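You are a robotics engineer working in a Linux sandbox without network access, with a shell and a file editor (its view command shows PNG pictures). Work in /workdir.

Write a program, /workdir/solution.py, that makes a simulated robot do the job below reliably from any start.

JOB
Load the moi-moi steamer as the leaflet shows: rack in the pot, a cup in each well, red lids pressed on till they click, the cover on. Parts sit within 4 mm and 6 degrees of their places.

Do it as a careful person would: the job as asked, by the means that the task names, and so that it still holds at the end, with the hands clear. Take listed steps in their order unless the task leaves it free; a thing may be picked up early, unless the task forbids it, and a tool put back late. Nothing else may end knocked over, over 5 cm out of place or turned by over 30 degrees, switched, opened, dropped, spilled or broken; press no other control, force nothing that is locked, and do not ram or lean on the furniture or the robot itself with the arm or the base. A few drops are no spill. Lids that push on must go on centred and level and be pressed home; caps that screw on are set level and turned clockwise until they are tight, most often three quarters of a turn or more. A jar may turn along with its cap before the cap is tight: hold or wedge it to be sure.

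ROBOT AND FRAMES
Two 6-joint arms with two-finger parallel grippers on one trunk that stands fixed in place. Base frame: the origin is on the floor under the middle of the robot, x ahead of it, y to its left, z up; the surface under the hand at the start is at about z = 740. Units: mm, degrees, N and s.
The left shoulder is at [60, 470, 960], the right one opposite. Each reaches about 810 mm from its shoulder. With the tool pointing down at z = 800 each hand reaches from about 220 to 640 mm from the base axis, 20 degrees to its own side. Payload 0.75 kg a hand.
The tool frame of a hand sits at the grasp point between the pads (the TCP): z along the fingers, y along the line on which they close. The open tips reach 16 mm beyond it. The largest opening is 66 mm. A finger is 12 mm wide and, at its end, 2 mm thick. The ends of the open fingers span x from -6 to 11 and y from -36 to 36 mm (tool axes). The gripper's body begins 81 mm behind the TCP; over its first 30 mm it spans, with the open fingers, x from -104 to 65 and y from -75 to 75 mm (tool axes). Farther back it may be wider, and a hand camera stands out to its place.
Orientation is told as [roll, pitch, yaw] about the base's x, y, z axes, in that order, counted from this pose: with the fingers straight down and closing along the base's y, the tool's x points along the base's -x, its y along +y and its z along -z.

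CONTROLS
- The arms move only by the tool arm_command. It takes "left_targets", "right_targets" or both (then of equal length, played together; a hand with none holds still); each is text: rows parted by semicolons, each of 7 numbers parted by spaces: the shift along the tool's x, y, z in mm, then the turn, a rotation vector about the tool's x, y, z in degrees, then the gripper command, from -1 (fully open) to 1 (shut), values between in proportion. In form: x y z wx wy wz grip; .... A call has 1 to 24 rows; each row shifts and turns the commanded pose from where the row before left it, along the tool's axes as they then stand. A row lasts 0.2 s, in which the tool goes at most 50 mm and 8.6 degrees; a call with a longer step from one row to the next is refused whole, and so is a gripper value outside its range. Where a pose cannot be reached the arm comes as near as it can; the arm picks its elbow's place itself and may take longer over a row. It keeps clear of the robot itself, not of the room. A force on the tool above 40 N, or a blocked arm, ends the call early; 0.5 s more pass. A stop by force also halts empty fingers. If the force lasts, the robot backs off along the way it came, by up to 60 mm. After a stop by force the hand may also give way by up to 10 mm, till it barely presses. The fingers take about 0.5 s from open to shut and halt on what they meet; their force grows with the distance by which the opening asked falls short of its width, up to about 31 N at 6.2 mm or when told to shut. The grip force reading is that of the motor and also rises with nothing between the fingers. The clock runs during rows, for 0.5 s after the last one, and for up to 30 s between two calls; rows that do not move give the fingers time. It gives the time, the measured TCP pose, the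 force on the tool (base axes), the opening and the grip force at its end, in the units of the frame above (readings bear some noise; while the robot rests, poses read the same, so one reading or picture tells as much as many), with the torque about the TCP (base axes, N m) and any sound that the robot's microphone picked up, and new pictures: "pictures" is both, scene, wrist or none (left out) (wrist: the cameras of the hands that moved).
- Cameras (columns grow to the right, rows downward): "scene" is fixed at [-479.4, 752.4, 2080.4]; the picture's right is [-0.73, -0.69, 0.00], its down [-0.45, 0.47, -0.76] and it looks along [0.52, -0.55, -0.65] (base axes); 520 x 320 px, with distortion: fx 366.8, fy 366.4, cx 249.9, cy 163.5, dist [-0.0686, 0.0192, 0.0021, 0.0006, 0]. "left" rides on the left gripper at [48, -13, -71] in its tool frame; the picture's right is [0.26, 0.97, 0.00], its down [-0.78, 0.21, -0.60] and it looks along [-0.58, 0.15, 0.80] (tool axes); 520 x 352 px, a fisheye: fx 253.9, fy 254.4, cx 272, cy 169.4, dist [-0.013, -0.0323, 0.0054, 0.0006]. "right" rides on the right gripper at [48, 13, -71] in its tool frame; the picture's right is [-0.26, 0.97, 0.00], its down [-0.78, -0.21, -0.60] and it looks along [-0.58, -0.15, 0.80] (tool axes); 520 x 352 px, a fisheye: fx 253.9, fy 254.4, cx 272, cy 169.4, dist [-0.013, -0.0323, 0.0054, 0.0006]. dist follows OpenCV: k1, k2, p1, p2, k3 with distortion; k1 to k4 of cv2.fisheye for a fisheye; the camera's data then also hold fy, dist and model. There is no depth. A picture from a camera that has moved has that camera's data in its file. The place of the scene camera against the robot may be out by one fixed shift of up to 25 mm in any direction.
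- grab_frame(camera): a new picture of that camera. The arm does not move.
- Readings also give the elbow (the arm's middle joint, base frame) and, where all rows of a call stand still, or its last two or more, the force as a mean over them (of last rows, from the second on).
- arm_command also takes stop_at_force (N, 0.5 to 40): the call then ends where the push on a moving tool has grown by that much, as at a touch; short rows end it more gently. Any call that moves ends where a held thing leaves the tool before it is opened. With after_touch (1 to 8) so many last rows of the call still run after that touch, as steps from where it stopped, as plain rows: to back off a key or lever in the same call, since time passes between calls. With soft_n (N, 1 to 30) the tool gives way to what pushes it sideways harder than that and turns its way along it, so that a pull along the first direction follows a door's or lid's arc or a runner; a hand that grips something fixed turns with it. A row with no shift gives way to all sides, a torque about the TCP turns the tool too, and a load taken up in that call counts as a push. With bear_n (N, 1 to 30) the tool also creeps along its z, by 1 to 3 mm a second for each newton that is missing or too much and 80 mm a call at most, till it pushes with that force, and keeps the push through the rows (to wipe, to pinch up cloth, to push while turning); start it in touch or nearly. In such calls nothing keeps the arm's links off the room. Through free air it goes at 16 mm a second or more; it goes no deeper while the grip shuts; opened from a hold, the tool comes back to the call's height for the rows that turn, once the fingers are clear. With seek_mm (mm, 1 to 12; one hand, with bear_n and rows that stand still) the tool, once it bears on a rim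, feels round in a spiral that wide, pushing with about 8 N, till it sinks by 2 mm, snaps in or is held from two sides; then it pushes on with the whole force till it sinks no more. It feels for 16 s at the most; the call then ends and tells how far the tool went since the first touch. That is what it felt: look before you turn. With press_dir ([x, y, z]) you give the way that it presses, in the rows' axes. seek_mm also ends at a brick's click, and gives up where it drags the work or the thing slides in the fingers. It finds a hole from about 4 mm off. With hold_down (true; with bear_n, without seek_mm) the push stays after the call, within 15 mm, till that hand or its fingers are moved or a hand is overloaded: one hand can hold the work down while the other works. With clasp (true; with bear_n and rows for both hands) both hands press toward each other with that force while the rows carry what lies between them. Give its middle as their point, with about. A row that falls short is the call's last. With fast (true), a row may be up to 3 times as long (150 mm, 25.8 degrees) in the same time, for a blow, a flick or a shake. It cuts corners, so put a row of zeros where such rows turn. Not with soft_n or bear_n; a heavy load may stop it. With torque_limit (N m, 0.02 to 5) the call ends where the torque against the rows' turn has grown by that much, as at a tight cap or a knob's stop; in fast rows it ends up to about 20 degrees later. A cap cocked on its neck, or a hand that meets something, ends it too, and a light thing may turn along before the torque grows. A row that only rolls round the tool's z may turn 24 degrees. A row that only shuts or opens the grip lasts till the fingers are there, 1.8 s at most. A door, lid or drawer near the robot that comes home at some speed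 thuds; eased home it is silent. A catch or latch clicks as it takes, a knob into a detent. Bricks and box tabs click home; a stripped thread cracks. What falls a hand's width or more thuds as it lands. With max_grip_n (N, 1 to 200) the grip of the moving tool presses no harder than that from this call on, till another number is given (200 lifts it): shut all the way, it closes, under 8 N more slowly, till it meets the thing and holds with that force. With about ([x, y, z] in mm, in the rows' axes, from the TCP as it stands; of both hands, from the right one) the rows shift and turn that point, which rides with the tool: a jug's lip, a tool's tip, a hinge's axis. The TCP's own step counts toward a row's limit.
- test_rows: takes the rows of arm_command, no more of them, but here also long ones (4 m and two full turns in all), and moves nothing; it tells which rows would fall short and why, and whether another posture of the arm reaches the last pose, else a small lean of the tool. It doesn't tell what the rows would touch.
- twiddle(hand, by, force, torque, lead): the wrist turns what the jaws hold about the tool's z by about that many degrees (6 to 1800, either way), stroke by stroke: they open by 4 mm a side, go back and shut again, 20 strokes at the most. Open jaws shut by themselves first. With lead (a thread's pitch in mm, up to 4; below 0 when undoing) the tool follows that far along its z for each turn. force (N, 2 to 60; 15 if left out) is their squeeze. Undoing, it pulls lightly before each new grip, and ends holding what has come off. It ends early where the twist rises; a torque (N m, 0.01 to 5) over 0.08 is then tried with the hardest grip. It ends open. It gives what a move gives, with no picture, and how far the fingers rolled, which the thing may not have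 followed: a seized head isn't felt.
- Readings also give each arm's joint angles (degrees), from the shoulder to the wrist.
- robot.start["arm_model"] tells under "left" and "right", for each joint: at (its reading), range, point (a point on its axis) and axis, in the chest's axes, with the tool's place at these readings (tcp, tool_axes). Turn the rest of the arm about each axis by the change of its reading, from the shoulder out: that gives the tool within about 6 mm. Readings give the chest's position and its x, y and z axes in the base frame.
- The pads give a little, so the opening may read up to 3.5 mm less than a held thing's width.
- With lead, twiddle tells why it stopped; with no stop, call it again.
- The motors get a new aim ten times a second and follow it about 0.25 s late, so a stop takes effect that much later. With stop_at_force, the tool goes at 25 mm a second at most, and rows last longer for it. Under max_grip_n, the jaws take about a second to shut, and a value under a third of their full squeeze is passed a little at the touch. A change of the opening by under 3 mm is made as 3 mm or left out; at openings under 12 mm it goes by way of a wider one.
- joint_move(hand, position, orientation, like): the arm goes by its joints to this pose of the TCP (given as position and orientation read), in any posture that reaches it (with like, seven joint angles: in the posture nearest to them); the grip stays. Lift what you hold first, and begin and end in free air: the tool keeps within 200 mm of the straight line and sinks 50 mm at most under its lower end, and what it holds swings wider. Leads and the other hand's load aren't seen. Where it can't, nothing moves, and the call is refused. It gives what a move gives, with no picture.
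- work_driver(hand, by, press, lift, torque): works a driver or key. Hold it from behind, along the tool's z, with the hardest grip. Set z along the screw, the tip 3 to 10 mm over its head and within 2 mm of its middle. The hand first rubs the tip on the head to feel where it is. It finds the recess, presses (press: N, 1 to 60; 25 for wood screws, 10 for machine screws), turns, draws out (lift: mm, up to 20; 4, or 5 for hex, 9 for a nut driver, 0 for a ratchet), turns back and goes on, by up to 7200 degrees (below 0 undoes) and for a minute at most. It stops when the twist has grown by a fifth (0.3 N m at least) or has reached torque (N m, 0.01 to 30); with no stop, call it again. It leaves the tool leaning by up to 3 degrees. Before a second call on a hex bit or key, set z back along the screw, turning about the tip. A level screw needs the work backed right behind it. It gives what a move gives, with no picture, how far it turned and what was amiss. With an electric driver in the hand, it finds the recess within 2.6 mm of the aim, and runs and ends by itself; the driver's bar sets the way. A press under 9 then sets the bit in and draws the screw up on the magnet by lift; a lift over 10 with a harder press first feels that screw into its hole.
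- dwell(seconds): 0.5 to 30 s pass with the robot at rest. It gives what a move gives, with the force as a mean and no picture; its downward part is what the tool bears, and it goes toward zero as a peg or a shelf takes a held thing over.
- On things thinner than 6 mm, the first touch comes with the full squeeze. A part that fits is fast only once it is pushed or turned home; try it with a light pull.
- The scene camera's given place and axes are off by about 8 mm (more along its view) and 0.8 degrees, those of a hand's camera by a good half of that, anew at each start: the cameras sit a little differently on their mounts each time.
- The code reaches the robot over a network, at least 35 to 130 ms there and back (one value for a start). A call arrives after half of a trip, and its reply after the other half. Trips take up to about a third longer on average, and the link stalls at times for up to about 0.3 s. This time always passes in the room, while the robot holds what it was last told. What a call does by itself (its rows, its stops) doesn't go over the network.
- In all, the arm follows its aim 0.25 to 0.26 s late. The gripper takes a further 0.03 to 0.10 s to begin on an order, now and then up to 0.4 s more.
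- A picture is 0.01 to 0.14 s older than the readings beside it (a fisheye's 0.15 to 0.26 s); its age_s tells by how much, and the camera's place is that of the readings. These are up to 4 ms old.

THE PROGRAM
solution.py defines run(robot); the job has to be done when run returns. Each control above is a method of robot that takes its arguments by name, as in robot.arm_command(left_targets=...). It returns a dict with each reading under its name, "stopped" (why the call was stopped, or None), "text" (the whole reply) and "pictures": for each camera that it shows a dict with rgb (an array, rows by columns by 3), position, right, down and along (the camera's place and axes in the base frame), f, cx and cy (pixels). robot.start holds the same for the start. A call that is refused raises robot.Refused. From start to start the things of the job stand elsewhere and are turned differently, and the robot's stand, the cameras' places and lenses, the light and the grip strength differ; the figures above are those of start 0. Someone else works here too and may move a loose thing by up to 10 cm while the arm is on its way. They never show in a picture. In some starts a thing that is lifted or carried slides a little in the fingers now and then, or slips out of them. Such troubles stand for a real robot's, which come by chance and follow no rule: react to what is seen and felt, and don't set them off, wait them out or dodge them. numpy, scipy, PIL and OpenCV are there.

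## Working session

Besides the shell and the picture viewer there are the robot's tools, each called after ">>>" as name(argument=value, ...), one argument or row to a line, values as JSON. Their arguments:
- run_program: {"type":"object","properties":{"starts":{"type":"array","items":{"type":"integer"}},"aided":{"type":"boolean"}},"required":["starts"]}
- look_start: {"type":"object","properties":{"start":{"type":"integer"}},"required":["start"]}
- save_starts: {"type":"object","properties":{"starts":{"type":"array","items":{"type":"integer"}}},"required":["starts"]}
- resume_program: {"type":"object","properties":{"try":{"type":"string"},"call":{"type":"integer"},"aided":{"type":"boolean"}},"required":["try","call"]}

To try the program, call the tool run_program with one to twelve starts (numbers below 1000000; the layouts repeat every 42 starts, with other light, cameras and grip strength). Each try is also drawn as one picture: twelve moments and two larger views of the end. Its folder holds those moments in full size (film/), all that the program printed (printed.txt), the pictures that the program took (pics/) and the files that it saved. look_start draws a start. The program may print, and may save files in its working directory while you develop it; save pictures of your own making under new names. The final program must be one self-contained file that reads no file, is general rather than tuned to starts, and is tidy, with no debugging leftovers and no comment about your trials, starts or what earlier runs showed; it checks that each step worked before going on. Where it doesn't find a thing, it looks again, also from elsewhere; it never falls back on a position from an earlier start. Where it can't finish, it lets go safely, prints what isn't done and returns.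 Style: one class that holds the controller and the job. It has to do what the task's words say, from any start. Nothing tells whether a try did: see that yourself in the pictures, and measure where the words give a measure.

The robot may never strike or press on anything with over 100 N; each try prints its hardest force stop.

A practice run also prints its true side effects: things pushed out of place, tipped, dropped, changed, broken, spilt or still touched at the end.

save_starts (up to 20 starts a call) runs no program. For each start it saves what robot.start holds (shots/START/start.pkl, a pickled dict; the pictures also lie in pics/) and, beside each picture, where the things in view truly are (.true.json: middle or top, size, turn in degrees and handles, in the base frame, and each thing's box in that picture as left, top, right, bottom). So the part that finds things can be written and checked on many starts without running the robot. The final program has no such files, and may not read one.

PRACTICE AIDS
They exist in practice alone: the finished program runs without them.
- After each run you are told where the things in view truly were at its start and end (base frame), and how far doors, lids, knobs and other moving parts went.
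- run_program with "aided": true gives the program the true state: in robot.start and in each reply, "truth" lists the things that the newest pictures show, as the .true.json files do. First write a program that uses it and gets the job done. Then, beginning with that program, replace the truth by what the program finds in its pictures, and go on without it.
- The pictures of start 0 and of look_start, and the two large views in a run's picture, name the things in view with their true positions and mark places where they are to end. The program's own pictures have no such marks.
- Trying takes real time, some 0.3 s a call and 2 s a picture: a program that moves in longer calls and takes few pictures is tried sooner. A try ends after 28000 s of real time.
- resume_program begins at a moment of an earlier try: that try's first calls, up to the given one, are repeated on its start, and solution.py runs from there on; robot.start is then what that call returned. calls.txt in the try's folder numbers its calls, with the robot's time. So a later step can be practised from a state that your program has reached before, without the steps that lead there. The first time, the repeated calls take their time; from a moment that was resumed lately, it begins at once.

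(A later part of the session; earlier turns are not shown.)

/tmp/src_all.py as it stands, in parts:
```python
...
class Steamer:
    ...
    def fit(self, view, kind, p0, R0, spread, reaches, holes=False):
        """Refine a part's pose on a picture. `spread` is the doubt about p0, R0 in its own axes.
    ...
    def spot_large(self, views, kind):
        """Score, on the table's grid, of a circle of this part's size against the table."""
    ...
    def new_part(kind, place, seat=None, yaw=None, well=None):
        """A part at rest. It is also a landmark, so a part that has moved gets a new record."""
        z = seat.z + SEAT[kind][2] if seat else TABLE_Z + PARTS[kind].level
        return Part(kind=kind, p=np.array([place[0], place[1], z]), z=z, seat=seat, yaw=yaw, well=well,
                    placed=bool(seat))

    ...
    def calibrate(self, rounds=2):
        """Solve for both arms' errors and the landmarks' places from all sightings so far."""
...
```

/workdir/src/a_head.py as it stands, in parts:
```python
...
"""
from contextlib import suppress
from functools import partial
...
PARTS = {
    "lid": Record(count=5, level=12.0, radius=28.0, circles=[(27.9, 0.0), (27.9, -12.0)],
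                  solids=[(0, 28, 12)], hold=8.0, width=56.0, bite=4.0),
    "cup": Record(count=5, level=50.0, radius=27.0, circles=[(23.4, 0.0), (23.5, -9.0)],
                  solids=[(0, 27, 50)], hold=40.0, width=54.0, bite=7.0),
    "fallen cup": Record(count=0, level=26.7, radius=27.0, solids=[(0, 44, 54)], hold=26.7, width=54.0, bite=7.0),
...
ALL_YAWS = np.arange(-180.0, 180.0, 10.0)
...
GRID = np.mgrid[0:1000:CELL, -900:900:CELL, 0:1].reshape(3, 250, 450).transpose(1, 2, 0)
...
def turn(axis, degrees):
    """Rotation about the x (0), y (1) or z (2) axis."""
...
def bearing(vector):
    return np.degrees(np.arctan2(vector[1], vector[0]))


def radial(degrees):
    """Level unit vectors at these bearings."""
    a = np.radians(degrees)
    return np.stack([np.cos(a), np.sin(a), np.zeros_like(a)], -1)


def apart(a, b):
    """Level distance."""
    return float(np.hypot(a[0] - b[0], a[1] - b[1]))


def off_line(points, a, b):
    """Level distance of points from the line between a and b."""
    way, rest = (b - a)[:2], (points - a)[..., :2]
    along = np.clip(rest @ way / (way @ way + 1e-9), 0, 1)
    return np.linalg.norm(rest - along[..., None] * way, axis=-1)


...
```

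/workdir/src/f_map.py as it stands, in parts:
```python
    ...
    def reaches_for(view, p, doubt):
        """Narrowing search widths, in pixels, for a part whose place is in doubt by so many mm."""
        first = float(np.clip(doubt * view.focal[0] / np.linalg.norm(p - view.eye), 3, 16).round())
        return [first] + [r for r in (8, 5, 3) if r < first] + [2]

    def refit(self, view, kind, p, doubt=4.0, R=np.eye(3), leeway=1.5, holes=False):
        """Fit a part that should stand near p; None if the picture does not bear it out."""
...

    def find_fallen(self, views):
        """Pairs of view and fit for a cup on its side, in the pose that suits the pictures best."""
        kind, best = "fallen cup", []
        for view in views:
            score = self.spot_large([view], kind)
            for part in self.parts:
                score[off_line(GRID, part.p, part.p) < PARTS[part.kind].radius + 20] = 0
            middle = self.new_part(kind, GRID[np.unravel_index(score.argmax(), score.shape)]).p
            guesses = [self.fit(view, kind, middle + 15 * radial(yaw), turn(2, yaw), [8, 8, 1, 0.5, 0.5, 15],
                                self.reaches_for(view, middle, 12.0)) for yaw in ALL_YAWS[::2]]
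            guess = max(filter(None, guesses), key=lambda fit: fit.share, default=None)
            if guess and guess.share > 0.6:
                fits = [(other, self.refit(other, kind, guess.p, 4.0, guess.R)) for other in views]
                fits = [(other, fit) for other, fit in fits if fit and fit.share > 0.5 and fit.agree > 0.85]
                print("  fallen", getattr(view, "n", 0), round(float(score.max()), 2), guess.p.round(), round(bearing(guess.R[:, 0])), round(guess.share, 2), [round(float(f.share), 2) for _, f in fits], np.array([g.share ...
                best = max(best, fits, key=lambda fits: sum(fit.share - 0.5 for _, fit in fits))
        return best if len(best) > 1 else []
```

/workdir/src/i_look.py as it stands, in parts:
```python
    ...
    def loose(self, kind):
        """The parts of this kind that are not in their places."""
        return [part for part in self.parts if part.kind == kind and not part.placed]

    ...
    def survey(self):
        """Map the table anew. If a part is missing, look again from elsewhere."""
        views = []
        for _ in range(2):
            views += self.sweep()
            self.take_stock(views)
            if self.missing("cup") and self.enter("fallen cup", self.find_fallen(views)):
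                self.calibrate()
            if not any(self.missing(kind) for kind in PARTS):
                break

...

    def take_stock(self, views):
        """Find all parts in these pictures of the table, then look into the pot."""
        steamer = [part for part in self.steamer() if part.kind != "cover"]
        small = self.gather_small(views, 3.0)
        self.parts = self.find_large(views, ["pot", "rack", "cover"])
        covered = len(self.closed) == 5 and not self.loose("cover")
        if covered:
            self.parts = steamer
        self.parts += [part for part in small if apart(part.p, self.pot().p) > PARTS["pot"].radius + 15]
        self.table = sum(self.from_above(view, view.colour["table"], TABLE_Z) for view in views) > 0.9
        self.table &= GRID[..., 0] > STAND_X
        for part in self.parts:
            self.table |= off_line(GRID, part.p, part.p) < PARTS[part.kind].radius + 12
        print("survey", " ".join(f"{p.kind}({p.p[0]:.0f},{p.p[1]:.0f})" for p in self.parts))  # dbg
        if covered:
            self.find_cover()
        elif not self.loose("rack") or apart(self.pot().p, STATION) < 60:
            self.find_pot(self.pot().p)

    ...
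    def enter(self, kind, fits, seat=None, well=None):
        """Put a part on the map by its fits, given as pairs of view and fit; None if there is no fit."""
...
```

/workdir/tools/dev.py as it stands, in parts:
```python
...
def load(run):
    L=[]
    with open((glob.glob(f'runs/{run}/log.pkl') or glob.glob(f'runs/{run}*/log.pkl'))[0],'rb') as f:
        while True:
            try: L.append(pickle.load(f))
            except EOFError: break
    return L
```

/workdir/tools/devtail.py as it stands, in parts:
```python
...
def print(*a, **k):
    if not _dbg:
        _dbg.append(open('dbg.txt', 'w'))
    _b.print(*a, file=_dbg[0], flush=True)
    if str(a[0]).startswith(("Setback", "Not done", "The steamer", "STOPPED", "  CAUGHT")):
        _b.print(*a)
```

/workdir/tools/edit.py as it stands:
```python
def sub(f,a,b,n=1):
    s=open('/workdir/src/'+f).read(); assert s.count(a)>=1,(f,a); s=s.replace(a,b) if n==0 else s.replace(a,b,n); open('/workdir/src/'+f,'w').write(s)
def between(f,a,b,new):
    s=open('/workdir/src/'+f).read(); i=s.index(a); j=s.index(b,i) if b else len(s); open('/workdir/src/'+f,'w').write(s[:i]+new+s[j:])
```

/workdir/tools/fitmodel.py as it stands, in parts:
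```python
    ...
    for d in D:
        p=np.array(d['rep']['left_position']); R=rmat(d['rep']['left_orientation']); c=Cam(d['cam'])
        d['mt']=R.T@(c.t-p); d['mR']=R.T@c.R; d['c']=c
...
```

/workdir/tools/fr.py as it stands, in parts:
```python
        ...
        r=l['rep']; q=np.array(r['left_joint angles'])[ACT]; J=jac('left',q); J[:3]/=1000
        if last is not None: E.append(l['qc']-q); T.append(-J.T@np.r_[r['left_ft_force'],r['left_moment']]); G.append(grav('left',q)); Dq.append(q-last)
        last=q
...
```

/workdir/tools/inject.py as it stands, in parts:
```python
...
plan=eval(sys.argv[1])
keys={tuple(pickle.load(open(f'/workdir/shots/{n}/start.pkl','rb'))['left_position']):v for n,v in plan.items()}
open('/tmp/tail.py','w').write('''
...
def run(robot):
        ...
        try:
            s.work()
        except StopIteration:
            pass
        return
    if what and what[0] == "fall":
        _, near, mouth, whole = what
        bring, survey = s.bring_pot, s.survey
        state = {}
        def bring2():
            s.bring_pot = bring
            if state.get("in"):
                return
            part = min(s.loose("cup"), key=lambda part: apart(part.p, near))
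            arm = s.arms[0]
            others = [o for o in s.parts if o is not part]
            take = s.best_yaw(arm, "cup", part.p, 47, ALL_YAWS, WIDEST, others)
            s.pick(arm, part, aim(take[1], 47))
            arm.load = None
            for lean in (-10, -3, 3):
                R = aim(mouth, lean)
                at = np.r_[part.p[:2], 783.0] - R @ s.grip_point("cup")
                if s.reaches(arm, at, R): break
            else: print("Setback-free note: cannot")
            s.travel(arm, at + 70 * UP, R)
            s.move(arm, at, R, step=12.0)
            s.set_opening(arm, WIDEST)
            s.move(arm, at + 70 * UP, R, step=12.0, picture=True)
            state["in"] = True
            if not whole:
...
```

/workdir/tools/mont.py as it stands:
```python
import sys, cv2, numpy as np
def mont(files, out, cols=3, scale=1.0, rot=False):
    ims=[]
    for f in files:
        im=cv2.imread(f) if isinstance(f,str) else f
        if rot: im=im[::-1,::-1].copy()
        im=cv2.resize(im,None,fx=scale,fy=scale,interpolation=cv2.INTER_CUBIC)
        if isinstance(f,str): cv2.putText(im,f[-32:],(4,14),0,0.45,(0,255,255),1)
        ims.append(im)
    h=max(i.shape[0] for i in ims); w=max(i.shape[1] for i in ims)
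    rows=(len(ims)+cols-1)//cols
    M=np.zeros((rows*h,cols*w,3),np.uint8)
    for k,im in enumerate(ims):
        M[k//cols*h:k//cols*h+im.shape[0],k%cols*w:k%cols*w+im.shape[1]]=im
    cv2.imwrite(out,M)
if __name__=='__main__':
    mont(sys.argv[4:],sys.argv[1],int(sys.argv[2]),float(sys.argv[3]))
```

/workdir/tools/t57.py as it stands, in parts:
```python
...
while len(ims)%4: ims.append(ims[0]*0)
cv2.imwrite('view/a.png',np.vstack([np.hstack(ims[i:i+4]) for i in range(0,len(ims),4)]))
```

```bash
cd /workdir && python3 - <<'E'
exec(open('tools/edit.py').read())
between('f_map.py','    def find_fallen(',None,'''    def fit_fallen(self, views, known):
        """Pairs of view and fit for a cup on its side, away from the known parts, that suit the pictures best."""
        kind, trials = "fallen cup", [[]]
        for view in views:
            score = self.spot_large([view], kind)
            for part in known:
                score[off_line(GRID, part.p, part.p) < PARTS[part.kind].radius + 20] = 0
            middle = self.new_part(kind, GRID[np.unravel_index(score.argmax(), score.shape)]).p
            guesses = [self.fit(view, kind, middle + 15 * radial(yaw), turn(2, yaw), [8, 8, 1, 0.5, 0.5, 15],
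                                self.reaches_for(view, middle, 12.0)) for yaw in ALL_YAWS[::2]]
            guess = max(filter(None, guesses), key=lambda fit: fit.share, default=None)
            if guess and guess.share > 0.6:
                fits = [(other, self.refit(other, kind, guess.p, 4.0, guess.R)) for other in views]
                trials.append([(other, fit) for other, fit in fits if fit and fit.share > 0.5 and fit.agree > 0.85])
        return max(trials, key=lambda fits: sum(fit.share - 0.5 for _, fit in fits))

''')
between('i_look.py','''            if self.missing("cup") and self.enter(''','''    def take_stock(''','''            if self.sweeps > 1:
                self.find_fallen(views)
            if not any(self.missing(kind) for kind in PARTS):
                break

    def missing(self, kind, but=()):
        """Whether the map, without these parts, lacks one of this kind."""
        return sum(part.kind.endswith(kind) for part in self.parts if part not in but) < PARTS[kind].count

    def find_fallen(self, views):
        """Look for a cup on its side, which in a picture or two can pass for an upright one."""
        seen = Counter(s.part for view in views for s in view.shot.sightings)
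        doubtful = [part for part in self.loose("cup") if seen[part] < 3]
        if not self.missing("cup", doubtful):
            return
        fits = self.fit_fallen(views, [part for part in self.parts if part not in doubtful])
        rivals = [part for part in doubtful if any(apart(part.p, fit.p) < 50 for _, fit in fits)]
        print("  fallen", [(f.p.round().tolist(), round(bearing(f.R[:, 0])), round(float(f.share), 2)) for _, f in fits], [seen[r] for r in rivals])  # dbg
        if self.missing("cup", rivals) and len(fits) > max([1] + [seen[part] for part in rivals]):
            self.parts = [part for part in self.parts if part not in rivals]
            self.enter("fallen cup", fits)
            self.calibrate()

''')
sub('a_head.py','from contextlib import suppress','from collections import Counter\nfrom contextlib import suppress')
s=open('tools/inject.py').read()
s=s.replace('''        state = {}
        def bring2():
            s.bring_pot = bring
            if state.get("in"):''','''        state = {}
        if whole < 0:
            whole, best_yaw, pick = 0, s.best_yaw, s.pick
            def best_yaw2(arm, kind, p, lean, *a):
                if kind == "fallen cup" and abs(lean) > 20 and not state.get("turned"):
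                    return None
                return best_yaw(arm, kind, p, lean, *a)
            def pick2(arm, part, R):
                pick(arm, part, R)
                state["turned"] = part.kind == "fallen cup"
            s.best_yaw, s.pick = best_yaw2, pick2
        def bring2():
            s.bring_pot = bring
            if state.get("in"):''')
open('tools/inject.py','w').write(s)
E
python3 tools/inject.py "{31:('fall',(425,631),-90,0),36:('fall',(549,424),10,-1),19:('fall',(461,556),140,-1),14:('fall',(425,476),-100,-1),30:('fall',(479,550),-60,0),6:('fall',(501,516),-120,0)}" && tools/build.sh /tmp/tail.py
```

```text
1802 solution.py
```

>>> run_program(
  starts=[31,36,19,14,30,6],
  aided=true,
)

```text
start 31: the program ran to its end; ended at 189 s after 79 calls; force stops 0; side effects: none; picture: runs/035_start31/film.png
truly, at the start (base frame, mm): steamer pot middle [546.0, 146.0, 790.0], turned 0.0 degrees; steamer rack middle [597.0, 385.0, 782.0], turned -95.0 degrees; moi-moi cup middle [321.0, 186.0, 765.0], turned 98.0 degrees; moi-moi cup middle [393.0, 359.0, 765.0], turned 55.0 degrees; moi-moi cup middle [621.0, 574.0, 765.0], turned 135.0 degrees; moi-moi cup middle [425.0, 631.0, 765.0], turned 167.0 degrees; moi-moi cup middle [301.0, 383.0, 765.0], turned -69.0 degrees; steamer cover middle [580.0, -132.0, 760.0], turned -91.0 degrees; red cup lid middle [388.0, -83.0, 746.0], turned 123.0 degrees; red cup lid middle [462.0, -329.0, 746.0], turned 77.0 degrees; red cup lid middle [314.0, 65.0, 746.0], turned -104.0 degrees; red cup lid middle [242.0, -153.0, 746.0], turned -86.0 degrees; red cup lid middle [581.0, -330.0, 746.0], turned -4.0 degrees
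truly, at the end (base frame, mm): steamer pot middle [546.0, 146.0, 790.0], turned 0.0 degrees; steamer rack middle [597.0, 385.0, 782.0], turned -95.0 degrees; moi-moi cup middle [321.0, 186.0, 765.0], turned 98.0 degrees; moi-moi cup middle [393.0, 359.0, 765.0], turned 55.0 degrees; moi-moi cup middle [621.0, 574.0, 765.0], turned 135.0 degrees; moi-moi cup middle [429.0, 571.0, 765.0], turned 156.0 degrees; moi-moi cup middle [301.0, 383.0, 765.0], turned -69.0 degrees; steamer cover middle [580.0, -132.0, 760.0], turned -91.0 degrees; red cup lid middle [388.0, -83.0, 746.0], turned 123.0 degrees; red cup lid middle [462.0, -329.0, 746.0], turned 77.0 degrees; red cup lid middle [314.0, 65.0, 746.0], turned -104.0 degrees; red cup lid middle [242.0, -153.0, 746.0], turned -86.0 degrees; red cup lid middle [581.0, -330.0, 746.0], turned -4.0 degrees
Setback-free note: scenario ('fall', (425, 631), -90, 0)
Setback: INJECTED fall
Setback-free note: 13 [('fallen cup', [424.0, 620.0], -89)]

start 36: the program ran to its end; ended at 265 s after 105 calls; force stops 0; side effects: none; picture: runs/035_start36/film.png
truly, at the start (base frame, mm): steamer pot middle [550.0, -50.0, 790.0], turned 0.0 degrees; steamer rack middle [597.0, 216.0, 782.0], turned -86.0 degrees; moi-moi cup middle [304.0, -2.0, 765.0], turned -48.0 degrees; moi-moi cup middle [320.0, 167.0, 765.0], turned 151.0 degrees; moi-moi cup middle [291.0, 306.0, 765.0], turned 149.0 degrees; moi-moi cup middle [440.0, 347.0, 765.0], turned -12.0 degrees; moi-moi cup middle [549.0, 424.0, 765.0], turned 11.0 degrees; steamer cover middle [686.0, -448.0, 760.0], turned 19.0 degrees; red cup lid middle [511.0, -205.0, 746.0], turned -103.0 degrees; red cup lid middle [243.0, -348.0, 746.0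], turned -35.0 degrees; red cup lid middle [440.0, -314.0, 746.0], turned -120.0 degrees; red cup lid middle [389.0, -583.0, 746.0], turned -17.0 degrees; red cup lid middle [365.0, -213.0, 746.0], turned 94.0 degrees
truly, at the end (base frame, mm): steamer pot middle [550.0, -50.0, 790.0], turned 0.0 degrees; steamer rack middle [597.0, 216.0, 782.0], turned -86.0 degrees; moi-moi cup middle [304.0, -2.0, 765.0], turned -48.0 degrees; moi-moi cup middle [320.0, 167.0, 765.0], turned 151.0 degrees; moi-moi cup middle [291.0, 306.0, 765.0], turned 149.0 degrees; moi-moi cup middle [440.0, 347.0, 765.0], turned -12.0 degrees; moi-moi cup middle [494.0, 496.0, 765.0], turned 149.0 degrees; steamer cover middle [686.0, -448.0, 760.0], turned 19.0 degrees; red cup lid middle [511.0, -205.0, 746.0], turned -103.0 degrees; red cup lid middle [243.0, -348.0, 746.0], turned -35.0 degrees; red cup lid middle [440.0, -314.0, 746.0], turned -120.0 degrees; red cup lid middle [389.0, -583.0, 746.0], turned -17.0 degrees; red cup lid middle [365.0, -213.0, 746.0], turned 94.0 degrees
Setback-free note: scenario ('fall', (549, 424), 10, -1)
Setback: INJECTED fall
Setback-free note: 13 [('fallen cup', [560.0, 430.0], 11)]
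STOPPED stopped in row 18 (left hand): the held thing left the tool; the commanded pose is now the measured one []
Setback: a part slipped from the fingers
Setback-free note: 13 [('cup', [488.0, 495.0], None)]

start 19: the program ran to its end; ended at 235 s after 100 calls; force stops 0; side effects: none; picture: runs/035_start19/film.png
truly, at the start (base frame, mm): steamer pot middle [558.0, 57.0, 790.0], turned 1.0 degrees; steamer rack middle [580.0, 304.0, 782.0], turned -90.0 degrees; moi-moi cup middle [344.0, -51.0, 765.0], turned -140.0 degrees; moi-moi cup middle [229.0, 215.0, 765.0], turned -122.0 degrees; moi-moi cup middle [597.0, 516.0, 765.0], turned -165.0 degrees; moi-moi cup middle [356.0, 416.0, 765.0], turned -133.0 degrees; moi-moi cup middle [461.0, 556.0, 765.0], turned 93.0 degrees; steamer cover middle [571.0, -250.0, 760.0], turned -90.0 degrees; red cup lid middle [347.0, 235.0, 746.0], turned -37.0 degrees; red cup lid middle [303.0, -170.0, 746.0], turned 23.0 degrees; red cup lid middle [252.0, -341.0, 746.0], turned -64.0 degrees; red cup lid middle [366.0, -315.0, 746.0], turned -27.0 degrees; red cup lid middle [448.0, -422.0, 746.0], turned -12.0 degrees
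truly, at the end (base frame, mm): steamer pot middle [558.0, 57.0, 790.0], turned 1.0 degrees; steamer rack middle [580.0, 304.0, 782.0], turned -90.0 degrees; moi-moi cup middle [344.0, -51.0, 765.0], turned -140.0 degrees; moi-moi cup middle [229.0, 215.0, 765.0], turned -122.0 degrees; moi-moi cup middle [597.0, 516.0, 765.0], turned -165.0 degrees; moi-moi cup middle [356.0, 416.0, 765.0], turned -133.0 degrees; moi-moi cup middle [374.0, 531.0, 765.0], turned 45.0 degrees; steamer cover middle [571.0, -250.0, 760.0], turned -90.0 degrees; red cup lid middle [347.0, 235.0, 746.0], turned -37.0 degrees; red cup lid middle [303.0, -170.0, 746.0], turned 23.0 degrees; red cup lid middle [252.0, -341.0, 746.0], turned -64.0 degrees; red cup lid middle [366.0, -315.0, 746.0], turned -27.0 degrees; red cup lid middle [448.0, -422.0, 746.0], turned -12.0 degrees
Setback-free note: scenario ('fall', (461, 556), 140, -1)
Setback: INJECTED fall
Setback-free note: 13 [('fallen cup', [447.0, 559.0], 141)]

start 14: the program ran to its end; ended at 236 s after 101 calls; force stops 0; side effects: none; picture: runs/035_start14/film.png
truly, at the start (base frame, mm): steamer pot middle [554.0, 51.0, 790.0], turned 1.0 degrees; steamer rack middle [581.0, 303.0, 782.0], turned -98.0 degrees; moi-moi cup middle [413.0, 240.0, 765.0], turned -156.0 degrees; moi-moi cup middle [227.0, 217.0, 765.0], turned 93.0 degrees; moi-moi cup middle [296.0, 311.0, 765.0], turned -40.0 degrees; moi-moi cup middle [425.0, 476.0, 765.0], turned 10.0 degrees; moi-moi cup middle [649.0, 497.0, 765.0], turned -165.0 degrees; steamer cover middle [588.0, -227.0, 760.0], turned -92.0 degrees; red cup lid middle [309.0, 192.0, 746.0], turned 15.0 degrees; red cup lid middle [536.0, -400.0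, 746.0], turned 177.0 degrees; red cup lid middle [383.0, -398.0, 746.0], turned -150.0 degrees; red cup lid middle [370.0, -198.0, 746.0], turned -81.0 degrees; red cup lid middle [329.0, -305.0, 746.0], turned 140.0 degrees
truly, at the end (base frame, mm): steamer pot middle [554.0, 51.0, 790.0], turned 1.0 degrees; steamer rack middle [581.0, 303.0, 782.0], turned -98.0 degrees; moi-moi cup middle [413.0, 240.0, 765.0], turned -156.0 degrees; moi-moi cup middle [227.0, 217.0, 765.0], turned 93.0 degrees; moi-moi cup middle [296.0, 311.0, 765.0], turned -40.0 degrees; moi-moi cup middle [422.0, 407.0, 765.0], turned -158.0 degrees; moi-moi cup middle [649.0, 497.0, 765.0], turned -165.0 degrees; steamer cover middle [588.0, -227.0, 760.0], turned -92.0 degrees; red cup lid middle [309.0, 192.0, 746.0], turned 15.0 degrees; red cup lid middle [536.0, -400.0, 746.0], turned 177.0 degrees; red cup lid middle [383.0, -398.0, 746.0], turned -150.0 degrees; red cup lid middle [370.0, -198.0, 746.0], turned -81.0 degrees; red cup lid middle [329.0, -305.0, 746.0], turned 140.0 degrees
Setback-free note: scenario ('fall', (425, 476), -100, -1)
Setback: INJECTED fall
Setback-free note: 13 [('fallen cup', [422.0, 460.0], -98)]

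start 30: the program ran to its end; ended at 199 s after 79 calls; force stops 0; side effects: none; picture: runs/035_start30/film.png
truly, at the start (base frame, mm): steamer pot middle [560.0, 63.0, 790.0], turned 1.0 degrees; steamer rack middle [580.0, 310.0, 782.0], turned -84.0 degrees; moi-moi cup middle [246.0, 191.0, 765.0], turned 123.0 degrees; moi-moi cup middle [372.0, 247.0, 765.0], turned -72.0 degrees; moi-moi cup middle [279.0, 306.0, 765.0], turned 22.0 degrees; moi-moi cup middle [324.0, 450.0, 765.0], turned -166.0 degrees; moi-moi cup middle [479.0, 550.0, 765.0], turned 165.0 degrees; steamer cover middle [553.0, -215.0, 760.0], turned -109.0 degrees; red cup lid middle [355.0, 137.0, 746.0], turned 8.0 degrees; red cup lid middle [229.0, -171.0, 746.0], turned 18.0 degrees; red cup lid middle [362.0, -293.0, 746.0], turned 3.0 degrees; red cup lid middle [265.0, -85.0, 746.0], turned -14.0 degrees; red cup lid middle [536.0, -455.0, 746.0], turned 44.0 degrees
truly, at the end (base frame, mm): steamer pot middle [560.0, 63.0, 790.0], turned 1.0 degrees; steamer rack middle [580.0, 310.0, 782.0], turned -84.0 degrees; moi-moi cup middle [246.0, 191.0, 765.0], turned 123.0 degrees; moi-moi cup middle [372.0, 247.0, 765.0], turned -72.0 degrees; moi-moi cup middle [279.0, 306.0, 765.0], turned 22.0 degrees; moi-moi cup middle [324.0, 450.0, 765.0], turned -166.0 degrees; moi-moi cup middle [461.0, 463.0, 765.0], turned -79.0 degrees; steamer cover middle [553.0, -215.0, 760.0], turned -109.0 degrees; red cup lid middle [355.0, 137.0, 746.0], turned 8.0 degrees; red cup lid middle [229.0, -171.0, 746.0], turned 18.0 degrees; red cup lid middle [362.0, -293.0, 746.0], turned 3.0 degrees; red cup lid middle [265.0, -85.0, 746.0], turned -14.0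 degrees; red cup lid middle [536.0, -455.0, 746.0], turned 44.0 degrees
Setback-free note: scenario ('fall', (479, 550), -60, 0)
Setback: INJECTED fall
Setback-free note: 13 [('fallen cup', [482.0, 536.0], -63)]

start 6: the program ran to its end; ended at 353 s after 165 calls; force stops 0; side effects: none; picture: runs/035_start6/film.png
truly, at the start (base frame, mm): steamer pot middle [550.0, 50.0, 790.0], turned 0.0 degrees; steamer rack middle [561.0, 340.0, 782.0], turned -89.0 degrees; moi-moi cup middle [347.0, 83.0, 765.0], turned 130.0 degrees; moi-moi cup middle [239.0, 387.0, 765.0], turned 144.0 degrees; moi-moi cup middle [343.0, 544.0, 765.0], turned -84.0 degrees; moi-moi cup middle [271.0, 285.0, 765.0], turned -25.0 degrees; moi-moi cup middle [501.0, 516.0, 765.0], turned 97.0 degrees; steamer cover middle [577.0, -219.0, 760.0], turned -84.0 degrees; red cup lid middle [397.0, -323.0, 746.0], turned -18.0 degrees; red cup lid middle [395.0, -136.0, 746.0], turned 24.0 degrees; red cup lid middle [696.0, -392.0, 746.0], turned 174.0 degrees; red cup lid middle [392.0, -438.0, 746.0], turned -32.0 degrees; red cup lid middle [636.0, -514.0, 746.0], turned 71.0 degrees
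truly, at the end (base frame, mm): steamer pot middle [550.0, 50.0, 790.0], turned 0.0 degrees; steamer rack middle [561.0, 340.0, 782.0], turned -89.0 degrees; moi-moi cup middle [347.0, 83.0, 765.0], turned 130.0 degrees; moi-moi cup middle [239.0, 387.0, 765.0], turned 144.0 degrees; moi-moi cup middle [343.0, 544.0, 765.0], turned -84.0 degrees; moi-moi cup middle [271.0, 285.0, 765.0], turned -25.0 degrees; moi-moi cup middle [417.0, 457.0, 765.0], turned 41.0 degrees; steamer cover middle [577.0, -219.0, 760.0], turned -84.0 degrees; red cup lid middle [397.0, -323.0, 746.0], turned -18.0 degrees; red cup lid middle [395.0, -136.0, 746.0], turned 24.0 degrees; red cup lid middle [696.0, -392.0, 746.0], turned 174.0 degrees; red cup lid middle [392.0, -438.0, 746.0], turned -32.0 degrees; red cup lid middle [636.0, -514.0, 746.0], turned 71.0 degrees
Setback-free note: scenario ('fall', (501, 516), -120, 0)
Setback: INJECTED fall
Setback-free note: 13 [('fallen cup', [482.0, 502.0], -125)]
  CAUGHT
  CAUGHT
  CAUGHT
  CAUGHT
Setback: a cup does not go into its place
  CAUGHT
  CAUGHT
  CAUGHT
  CAUGHT
Setback-free note: 13 [('cup', [417.0, 455.0], None)]
```

```bash
cd /workdir && for n in 31 36 19 14 30 6; do echo "== $n"; sed -n '/^stand/,$p' runs/035_start$n/dbg.txt | grep "^stand\|grip\|load\|LOAD\|down\|noted\|CAUGHT" | head -13 | sed 's/np.float64//g; s/\(\.[0-9]\)[0-9]*/\1/g' | cut -c1-72 | tr '\n' '|'; echo; done; python3 - <<'E'
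exec(open('tools/dev.py').read())
for n in (31,36,19,14,30,6):
    L=load(f'035_start{n}'); T={}
    for e in L[-20:]:
        for t in e['rep'].get('truth') or []:
            if t['name']=='moi-moi cup': T[tuple(t['centre'][:2])]=t['tilt']
    print(n,list(T.items())[-2:])
E
```

```text
== 31
stand [424.0 619.5 766.7] -88.8 [424. 576. 790.] left 40 1 ((17.2), (-88|  grip [-0.0  0.2  -0.3] 53.2 33.0|  load [ 0.0  0.0 -0.2] [ 0.0 -0.0 -0.2 ] 0.5 0.8 53.2|  load [-0.0  0.2  0.3] [0.4 0.7  0.  ] 0.8 0.9 53.2|  load [0.   0.0 0.0] [-0.0  0.0  0.  ] 0.8 0.9 53.2|   down [ 0.8 -0.3  0.1] [-1.3 -0.3  8.7]|  noted [ 0.7 -1.2  0.0] 0.9 0.3|
== 36
stand [560.1  430.2 766.6] 10.7 [536.  516.  766.7] left 12 1 ((17.0), (|  grip [-0.7  0.2 -0.4] 53.0 32.8|  load [-0.2 -0.0  0.2 ] [-0.    0.0  0.0] 0.5 0.8 53.0|  load [ 0.0 -0.0  0.0] [-0.0 -0.0  0.0] 0.5 0.8 53.0|  load [ 0.0  0.1 -0.1] [-0.0 -0.0  0.0] 0.5 0.8 53.0|   down [3.8 0.8 2.3] [ 1.5  1.8 13.6]|  noted [ 1.5  0.5 -0.2] 0.6 0.3|stand [541.0 517.4 766.7] 145.3 [540. 520. 790.] left 40 1 ((17.0), (145|  grip [ 0.4 -1.4 -0.5] 53.0 32.9|  load [0.2 0.0 0.0] [-0.   -0.0  0.3] 0.5 0.8 53.0|
== 19
stand [446.7 558.8 766.7] 140.8 [376.  536.  766.7] left 12 1 ((16.1), (|  grip [-0.3  0.2 -0.4] 52.9 33.1|  load [ 0.0  0.1 -0.1] [-0.0 -0.0  0.2] 0.5 0.8 52.9|  load [ 0.0 -0.0 -0.0] [ 0.0 -0.0 -0.0] 0.5 0.8 52.9|  load [-0.0 -0.0 -0.0] [ 0.0 -0.0  0.0] 0.5 0.8 52.9|   down [ 1.5 -0.2  0.1] [-0.6 -0.3  9.9]|  noted [ 5.8 -3.9  0.8] 0.6 0.4|stand [383.3 531.5 766.7] -126.3 [376. 532. 790.] left 26 1 ((10.0), (-1|  grip [-1.4 -0.1  0.2] 52.5 32.7|  load [ 0.1  0.2 -0.3] [ 1.3 -0.4 -0.9] 0.6 0.9 52.5|  LOAD not fitted 52.5|  LOAD not fitted 52.5|   down [ 0.4 -0.0  0.5] [-0.9  2.5 10.2]|
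== 14
stand [421.9  460.3 766.7 ] -97.8 [416.  412.  766.7] left 12 1 ((16.7),|  grip [0.4  0.3 0.7] 52.6 29.0|  load [ 0.1  0.7 -0.3] [-0.0  0.0  0.1 ] 0.5 0.8 52.6|  load [ 0.   -0.   -0.0] [-0.0 -0.0  0.1] 0.5 0.7 52.6|  load [-0.0 -0.2 -0.4] [-0.6 -0.8  0.6] 0.6 0.9 52.6|   down [ 0.9 -0.3  1.0] [-0.8  0.   8.4]|  noted [1.0 0.1 1.1] 0.6 0.7|stand [417.5 411.9 766.7] 132.7 [416. 408. 790.] left 40 1 ((17.5), (132|  grip [-0.7 -1.1 -0.6] 52.6 28.9|  load [-0.0  0.2 -0.8] [0.0 0.0 0.3] 0.5 0.8 52.6|  load [0.0 0.4 0.2] [ 0.7  0.3 -0.  ] 0.9 1.0 52.6|  load [0.0 0.0 0.0] [ 0.0  0.0 -0.  ] 0.9 1.0 52.6|   down [ 0.3 -0.2  0.6] [-0.3 -0.4  8.9]|
== 30
stand [482.   536.2  766.7] -63.1 [460. 464. 790.] left 40 -1 ((5.7), (1|  grip [-0.1  0.4  0.3] 52.5 29.8|  LOAD not fitted 52.5|  load [-0.1  0.1 -0.1] [0.0 0.0 0.  ] 0.5 0.8 52.5|  load [-0.0  0.    0.  ] [-0.0  0.0 -0.  ] 0.5 0.8 52.5|   down [-0.1 -0.1  1.0] [ 0.7  0.2 11.2]|  noted [-1.6 -1.2  1.2] 0.6 0.0|
== 6
stand [482.3  501.9 766.7] -124.7 [420. 460. 790.] left 40 -1 ((15.3), (|  grip [0.5 0.8 1.0] 52.5 33.6|  load [-0.2  0.1  -0.3] [-0.0  0.0  0.0] 0.1 1.0 52.5|  load [ 0.6 -0.0  3.6 ] [0.9  0.8 0.0] 0.7 0.9 52.5|  load [-0.2 -0.1 -0.1] [ 0.4 -0.3 -0.0] 0.6 0.9 52.5|   down [ 0.6 -0.7 10.7] [-3.8 -0.3  7.7]|  CAUGHT|  load [ 0.0 -0.2  0.0] [ 0.8 -0.1   0.0] 0.7 1.0 52.5|  load [ 0.0 -0.0  0.0] [ 0.2 -0.0  0.0] 0.7 1.0 52.5|   down [ 0.7 -1.1 10.7] [-4.2 -1.3  6.4]|  CAUGHT|  load [-0.0 -0.2   0.2 ] [ 0.4 -0.3  0.0] 0.7 1.0 52.5|  load [ 0.0  0.0 -0.2] [ 0.0  0.4 -0.  ] 0.7 0.9 52.5|
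31 [((426.0, 571.0), 1), ((429.0, 571.0), 0)]
36 [((560.0, 505.0), 81), ((494.0, 496.0), 0)]
19 [((374.0, 532.0), 1), ((374.0, 531.0), 0)]
14 [((423.0, 408.0), 1), ((422.0, 407.0), 0)]
30 [((461.0, 464.0), 1), ((461.0, 463.0), 0)]
6 [((418.0, 459.0), 0), ((417.0, 457.0), 0)]
```

```bash
cd /workdir && python3 - <<'E'
exec(open('tools/dev.py').read())
L=load('035_start6'); last=None; ims=[]
for e in L[60:100]:
    r=e['rep']
    if 'left_position' not in r: continue
    c=[(t['centre'],t['tilt'],t['foot_top_z']) for t in r.get('truth') or [] if t['name']=='moi-moi cup' and apart(t['centre'],(440,470))<80]
    print(e['n'],r['left_position'],r['left_orientation'],r['left_ft_force'],c if r.get('pictures') else '')
    if r.get('pictures') and 'left' in r['pictures']: 
        im=np.asarray(r['pictures']['left']['rgb'])[...,::-1].copy(); cv2.putText(im,str(e['n']),(2,14),0,.5,(255,255,255)); ims.append(im)
cv2.imwrite('view/a.png',np.vstack([np.hstack(ims[i:i+2]) for i in (1,3)]))
E
sed -n '/^stand/,$p' runs/035_start6/dbg.txt | sed 's/np.float64//g' | head -24 | cut -c1-170
```

```text
60 [477.5, 504.4, 780.4] [-0.1, -39.4, 57.9] [-5.5, -0.4, 3.6] 
61 [479.4, 504.6, 775.6] [0.0, -39.4, 57.9] [-4.8, 0.5, 3.2] 
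62 [480.4, 504.8, 775.8] [-0.5, -39.5, 58.6] [-5.5, 1.3, 2.0] 
63 [481.3, 505.0, 806.8] [-0.3, -39.4, 58.4] [3.8, -1.9, -5.6] [([492.0, 518.0, 795.0], 81, [760.0, 831.0])]
64 [480.7, 504.9, 927.2] [-0.8, -39.4, 58.7] [0.8, 0.4, -6.0] 
65 [430.1, 465.3, 929.7] [2.9, 40.3, 34.0] [-8.5, -1.2, -0.6] 
66 [431.3, 466.0, 850.3] [3.1, 40.6, 33.9] [1.4, -1.0, 3.3] [([423.0, 462.0, 824.0], 2, [797.0, 850.0])]
67 [427.6, 467.4, 813.4] [2.1, 41.3, 33.9] [1.4, 0.0, 2.1] [([419.0, 463.0, 787.0], 1, [761.0, 812.0])]
68 [427.7, 466.7, 807.3] [1.7, 41.1, 33.6] [-0.8, 1.0, 0.9] 
69 [426.3, 466.4, 797.3] [2.0, 41.6, 33.7] [-3.9, -0.3, 2.5] 
70 [426.5, 466.2, 792.3] [2.2, 41.9, 33.8] [-7.9, 0.3, 2.5] 
71 [428.5, 466.3, 791.8] [1.9, 42.1, 33.5] [-9.0, 0.3, 11.4] 
72 [429.0, 466.2, 791.3] [1.6, 42.2, 33.5] [-2.2, -1.4, 15.6] 
73 [429.0, 466.1, 791.5] [1.4, 42.3, 33.4] [-3.8, -0.3, 7.7] 
74 [428.7, 465.0, 792.2] [1.3, 42.6, 33.4] [-0.1, 0.4, 0.1] 
75 [429.5, 467.4, 845.6] [1.0, 41.4, 32.8] [1.4, -0.8, -5.2] [([421.0, 463.0, 819.0], 1, [793.0, 845.0])]
76 [427.8, 466.9, 815.7] [1.0, 42.1, 32.8] [1.4, -0.5, 2.2] [([419.0, 462.0, 789.0], 0, [764.0, 815.0])]
77 [427.5, 466.5, 809.0] [1.0, 42.2, 32.9] [0.7, -0.1, 1.9] 
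78 [426.7, 466.6, 801.9] [1.1, 42.4, 32.9] [-2.0, -1.3, 1.7] 
79 [426.2, 466.5, 795.3] [1.3, 42.7, 33.1] [-5.3, -1.9, 2.3] 
80 [426.4, 466.4, 791.9] [1.4, 42.8, 33.2] [-6.6, -1.3, 3.2] 
81 [429.6, 466.8, 791.5] [1.1, 43.0, 33.0] [-9.6, -1.7, 11.4] 
82 [429.7, 466.5, 791.0] [0.9, 43.2, 32.9] [-9.8, -0.6, 22.4] 
83 [429.0, 465.9, 791.3] [0.6, 43.8, 32.9] [-4.2, -1.3, 6.4] 
84 [427.1, 464.0, 791.5] [0.4, 44.4, 32.8] [3.6, 0.7, 0.7] 
85 [427.5, 467.7, 846.0] [0.2, 42.6, 32.4] [8.5, 1.0, -4.5] [([419.0, 463.0, 820.0], 1, [794.0, 846.0])]
86 [429.6, 465.9, 814.7] [0.4, 42.4, 32.5] [-7.4, -1.5, 1.7] [([422.0, 461.0, 788.0], 1, [762.0, 814.0])]
87 [430.0, 466.5, 808.2] [0.1, 42.5, 32.2] [-4.2, -1.2, 2.2] 
88 [432.2, 468.7, 804.0] [-0.4, 41.6, 32.2] [0.7, -0.7, 1.3] 
89 [428.3, 467.7, 797.1] [-0.3, 42.1, 32.3] [1.2, 0.4, 1.7] 
90 [427.5, 467.3, 791.8] [-0.1, 42.3, 32.4] [-3.6, -0.5, 3.7] 
91 [427.5, 467.2, 791.7] [-0.2, 42.3, 32.3] [-3.0, 0.9, 7.8] 
92 [429.0, 467.4, 790.7] [-0.3, 42.5, 32.3] [-7.6, 1.6, 23.2] 
93 [427.2, 466.4, 790.8] [-0.3, 43.3, 32.2] [-4.7, -0.7, 5.5] 
94 [425.3, 465.2, 791.2] [-0.3, 43.9, 32.1] [-0.4, 0.5, 0.1] 
95 [429.1, 467.3, 847.3] [-0.6, 42.6, 31.6] [1.6, 0.9, -3.9] [([421.0, 462.0, 821.0], 1, [796.0, 847.0])]
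96 [427.3, 468.3, 815.9] [-0.6, 42.6, 31.9] [0.0, -0.8, 0.8] [([419.0, 464.0, 790.0], 1, [764.0, 816.0])]
97 [427.5, 466.7, 806.6] [-0.5, 42.4, 32.0] [-1.4, 0.5, 1.7] 
98 [427.1, 465.9, 798.2] [-0.2, 42.5, 32.1] [-1.2, 0.2, 1.8] 
99 [426.2, 466.0, 791.1] [-0.5, 42.8, 31.7] [-6.4, -1.9, 5.3] 
stand [482.3  501.95 766.72] -124.7341467382771 [420. 460. 790.] left 40 -1 ((15.349413136559034), (55.265853261722896)) ((17.68095278505146), (30.0))
  aim [-0.4   0.07  0.27] 0.58 0.7 1
  aim [-0.37 -0.21  0.14] 0.81 1.4 1
      miss [ 1.48  0.42 32.79] [1.2 0.3 3. ]
      miss [ 0.52  0.43 25.03] [ 1.4 -0.3  3.7]
      miss [-0.65 -0.22 15.76] [ 1.4 -0.1  2.5]
      miss [-1.54 -0.05  8.19] [-1.4  0.8  4. ]
      miss [-2.51  0.28 -1.08] [-4.   1.2  3.6]
    again
      miss [-2.97  0.02 21.15] [-2.2  0.4  1.1]
      miss [-4.42  1.39 13.29] [-5.1 -0.1  3.7]
      miss [-1.23  0.75  5.86] [-5.5 -0.4  3.6]
      miss [0.59 0.85 1.05] [-4.8  0.5  3.2]
  grip [0.59 0.85 1.05] 52.5 33.6
  load [-0.29  0.1  -0.38] [-0.01  0.01  0.03] 0.19 1.0 52.5
  load [ 0.62 -0.07  3.6 ] [0.9  0.87 0.05] 0.72 0.95 52.5
  load [-0.27 -0.16 -0.14] [ 0.41 -0.39 -0.03] 0.68 0.97 52.5
  seen [0. 0. 0.] []
      miss [-0.98  0.43 22.49] [1.4 0.  2.1]
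      miss [-0.8  -0.24 16.34] [-0.8  1.   0.9]
      miss [-2.15 -0.52  6.36] [-3.9 -0.3  2.5]
      miss [-1.91 -0.66  1.48] [-7.9  0.3  2.5]
      miss [-1.91 -0.66  8.98] [-7.9  0.3  2.5]
      miss [ 0.15 -0.56  8.52] [-9.   0.3 11.4]
```

View /workdir/view/a.png

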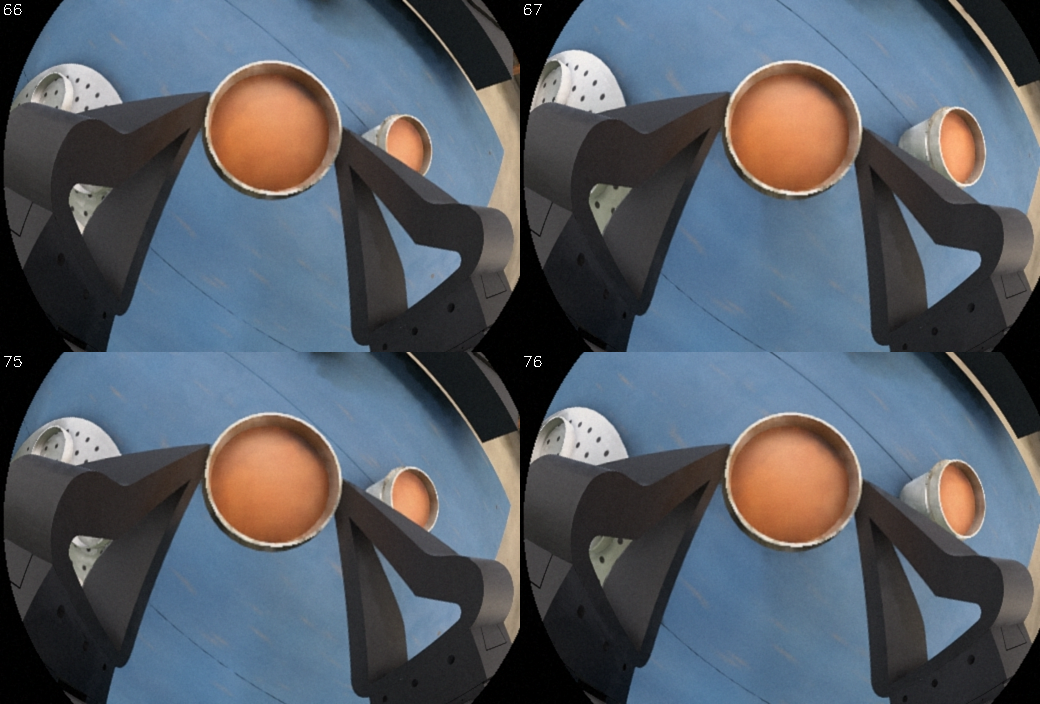

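```bash
cd /workdir && cat > tools/final.sh <<'E'
#!/bin/bash
cd /workdir; cat src/[a-z]_*.py | grep -v '# dbg$' | cat -s > /tmp/f0.py
python3 - <<'P'
import re,ast,collections
s=open('/tmp/f0.py').read()
s=re.sub(r'\n\n(class |def )',r'\n\n\n\1',s)
open('/tmp/final.py','w').write(s)
for i,l in enumerate(s.split('\n'),1):
    if len(l)>120: print('LONG',i,len(l),l.strip()[:70])
    if l!=l.rstrip(): print('TRAIL',i)
t=ast.parse(s)
names=collections.Counter(n.id for n in ast.walk(t) if isinstance(n,ast.Name) and isinstance(n.ctx,ast.Load))
attrs=collections.Counter(n.attr for n in ast.walk(t) if isinstance(n,ast.Attribute) and isinstance(n.ctx,ast.Load))
for n in t.body:
    for x in ast.walk(n) if isinstance(n,ast.Assign) else []:
        if isinstance(x,ast.Name) and isinstance(x.ctx,ast.Store) and not names[x.id]: print('unused const',x.id)
    if isinstance(n,(ast.Import,ast.ImportFrom)):
        for a in n.names:
            if not names[a.asname or a.name]: print('unused import',a.name)
for f in ast.walk(t):
    if isinstance(f,ast.FunctionDef):
        if not names[f.name] and not attrs[f.name]: print('unused def',f.name)
        ld={x.id for x in ast.walk(f) if isinstance(x,ast.Name) and isinstance(x.ctx,ast.Load)}
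        st={x.id for x in ast.walk(f) if isinstance(x,ast.Name) and isinstance(x.ctx,ast.Store)}|{a.arg for a in f.args.args}
        if st-ld-{'_'}: print('unused in',f.name,st-ld-{'_'})
    if isinstance(f,ast.Call) and getattr(f.func,'id','') in('Record','Part'):
        for k in f.keywords:
            if not attrs[k.arg]: print('unused field',k.arg)
print(len(s.split('\n')),'lines')
P
E
chmod +x tools/final.sh; tools/final.sh
```

```text
LONG 323 133 face = self.project(view, (np.vstack([edge, np.linspace(b, c, 6), np.l
LONG 509 122 if 0.55 < radius / PARTS[kind].circles[0][0] < 1.7 and apart(middle, v
LONG 1018 123 take = put and (self.best_yaw(arm, part.kind, part.p, lean, ALL_YAWS, 
LONG 1556 121 elif np.linalg.norm(self.rack_error()[0]) > self.rack_slack or abs(sel
unused def run
unused def __init__
unused in add_sighting {'self'}
unused in clearance {'self'}
unused field doubt
1613 lines
```

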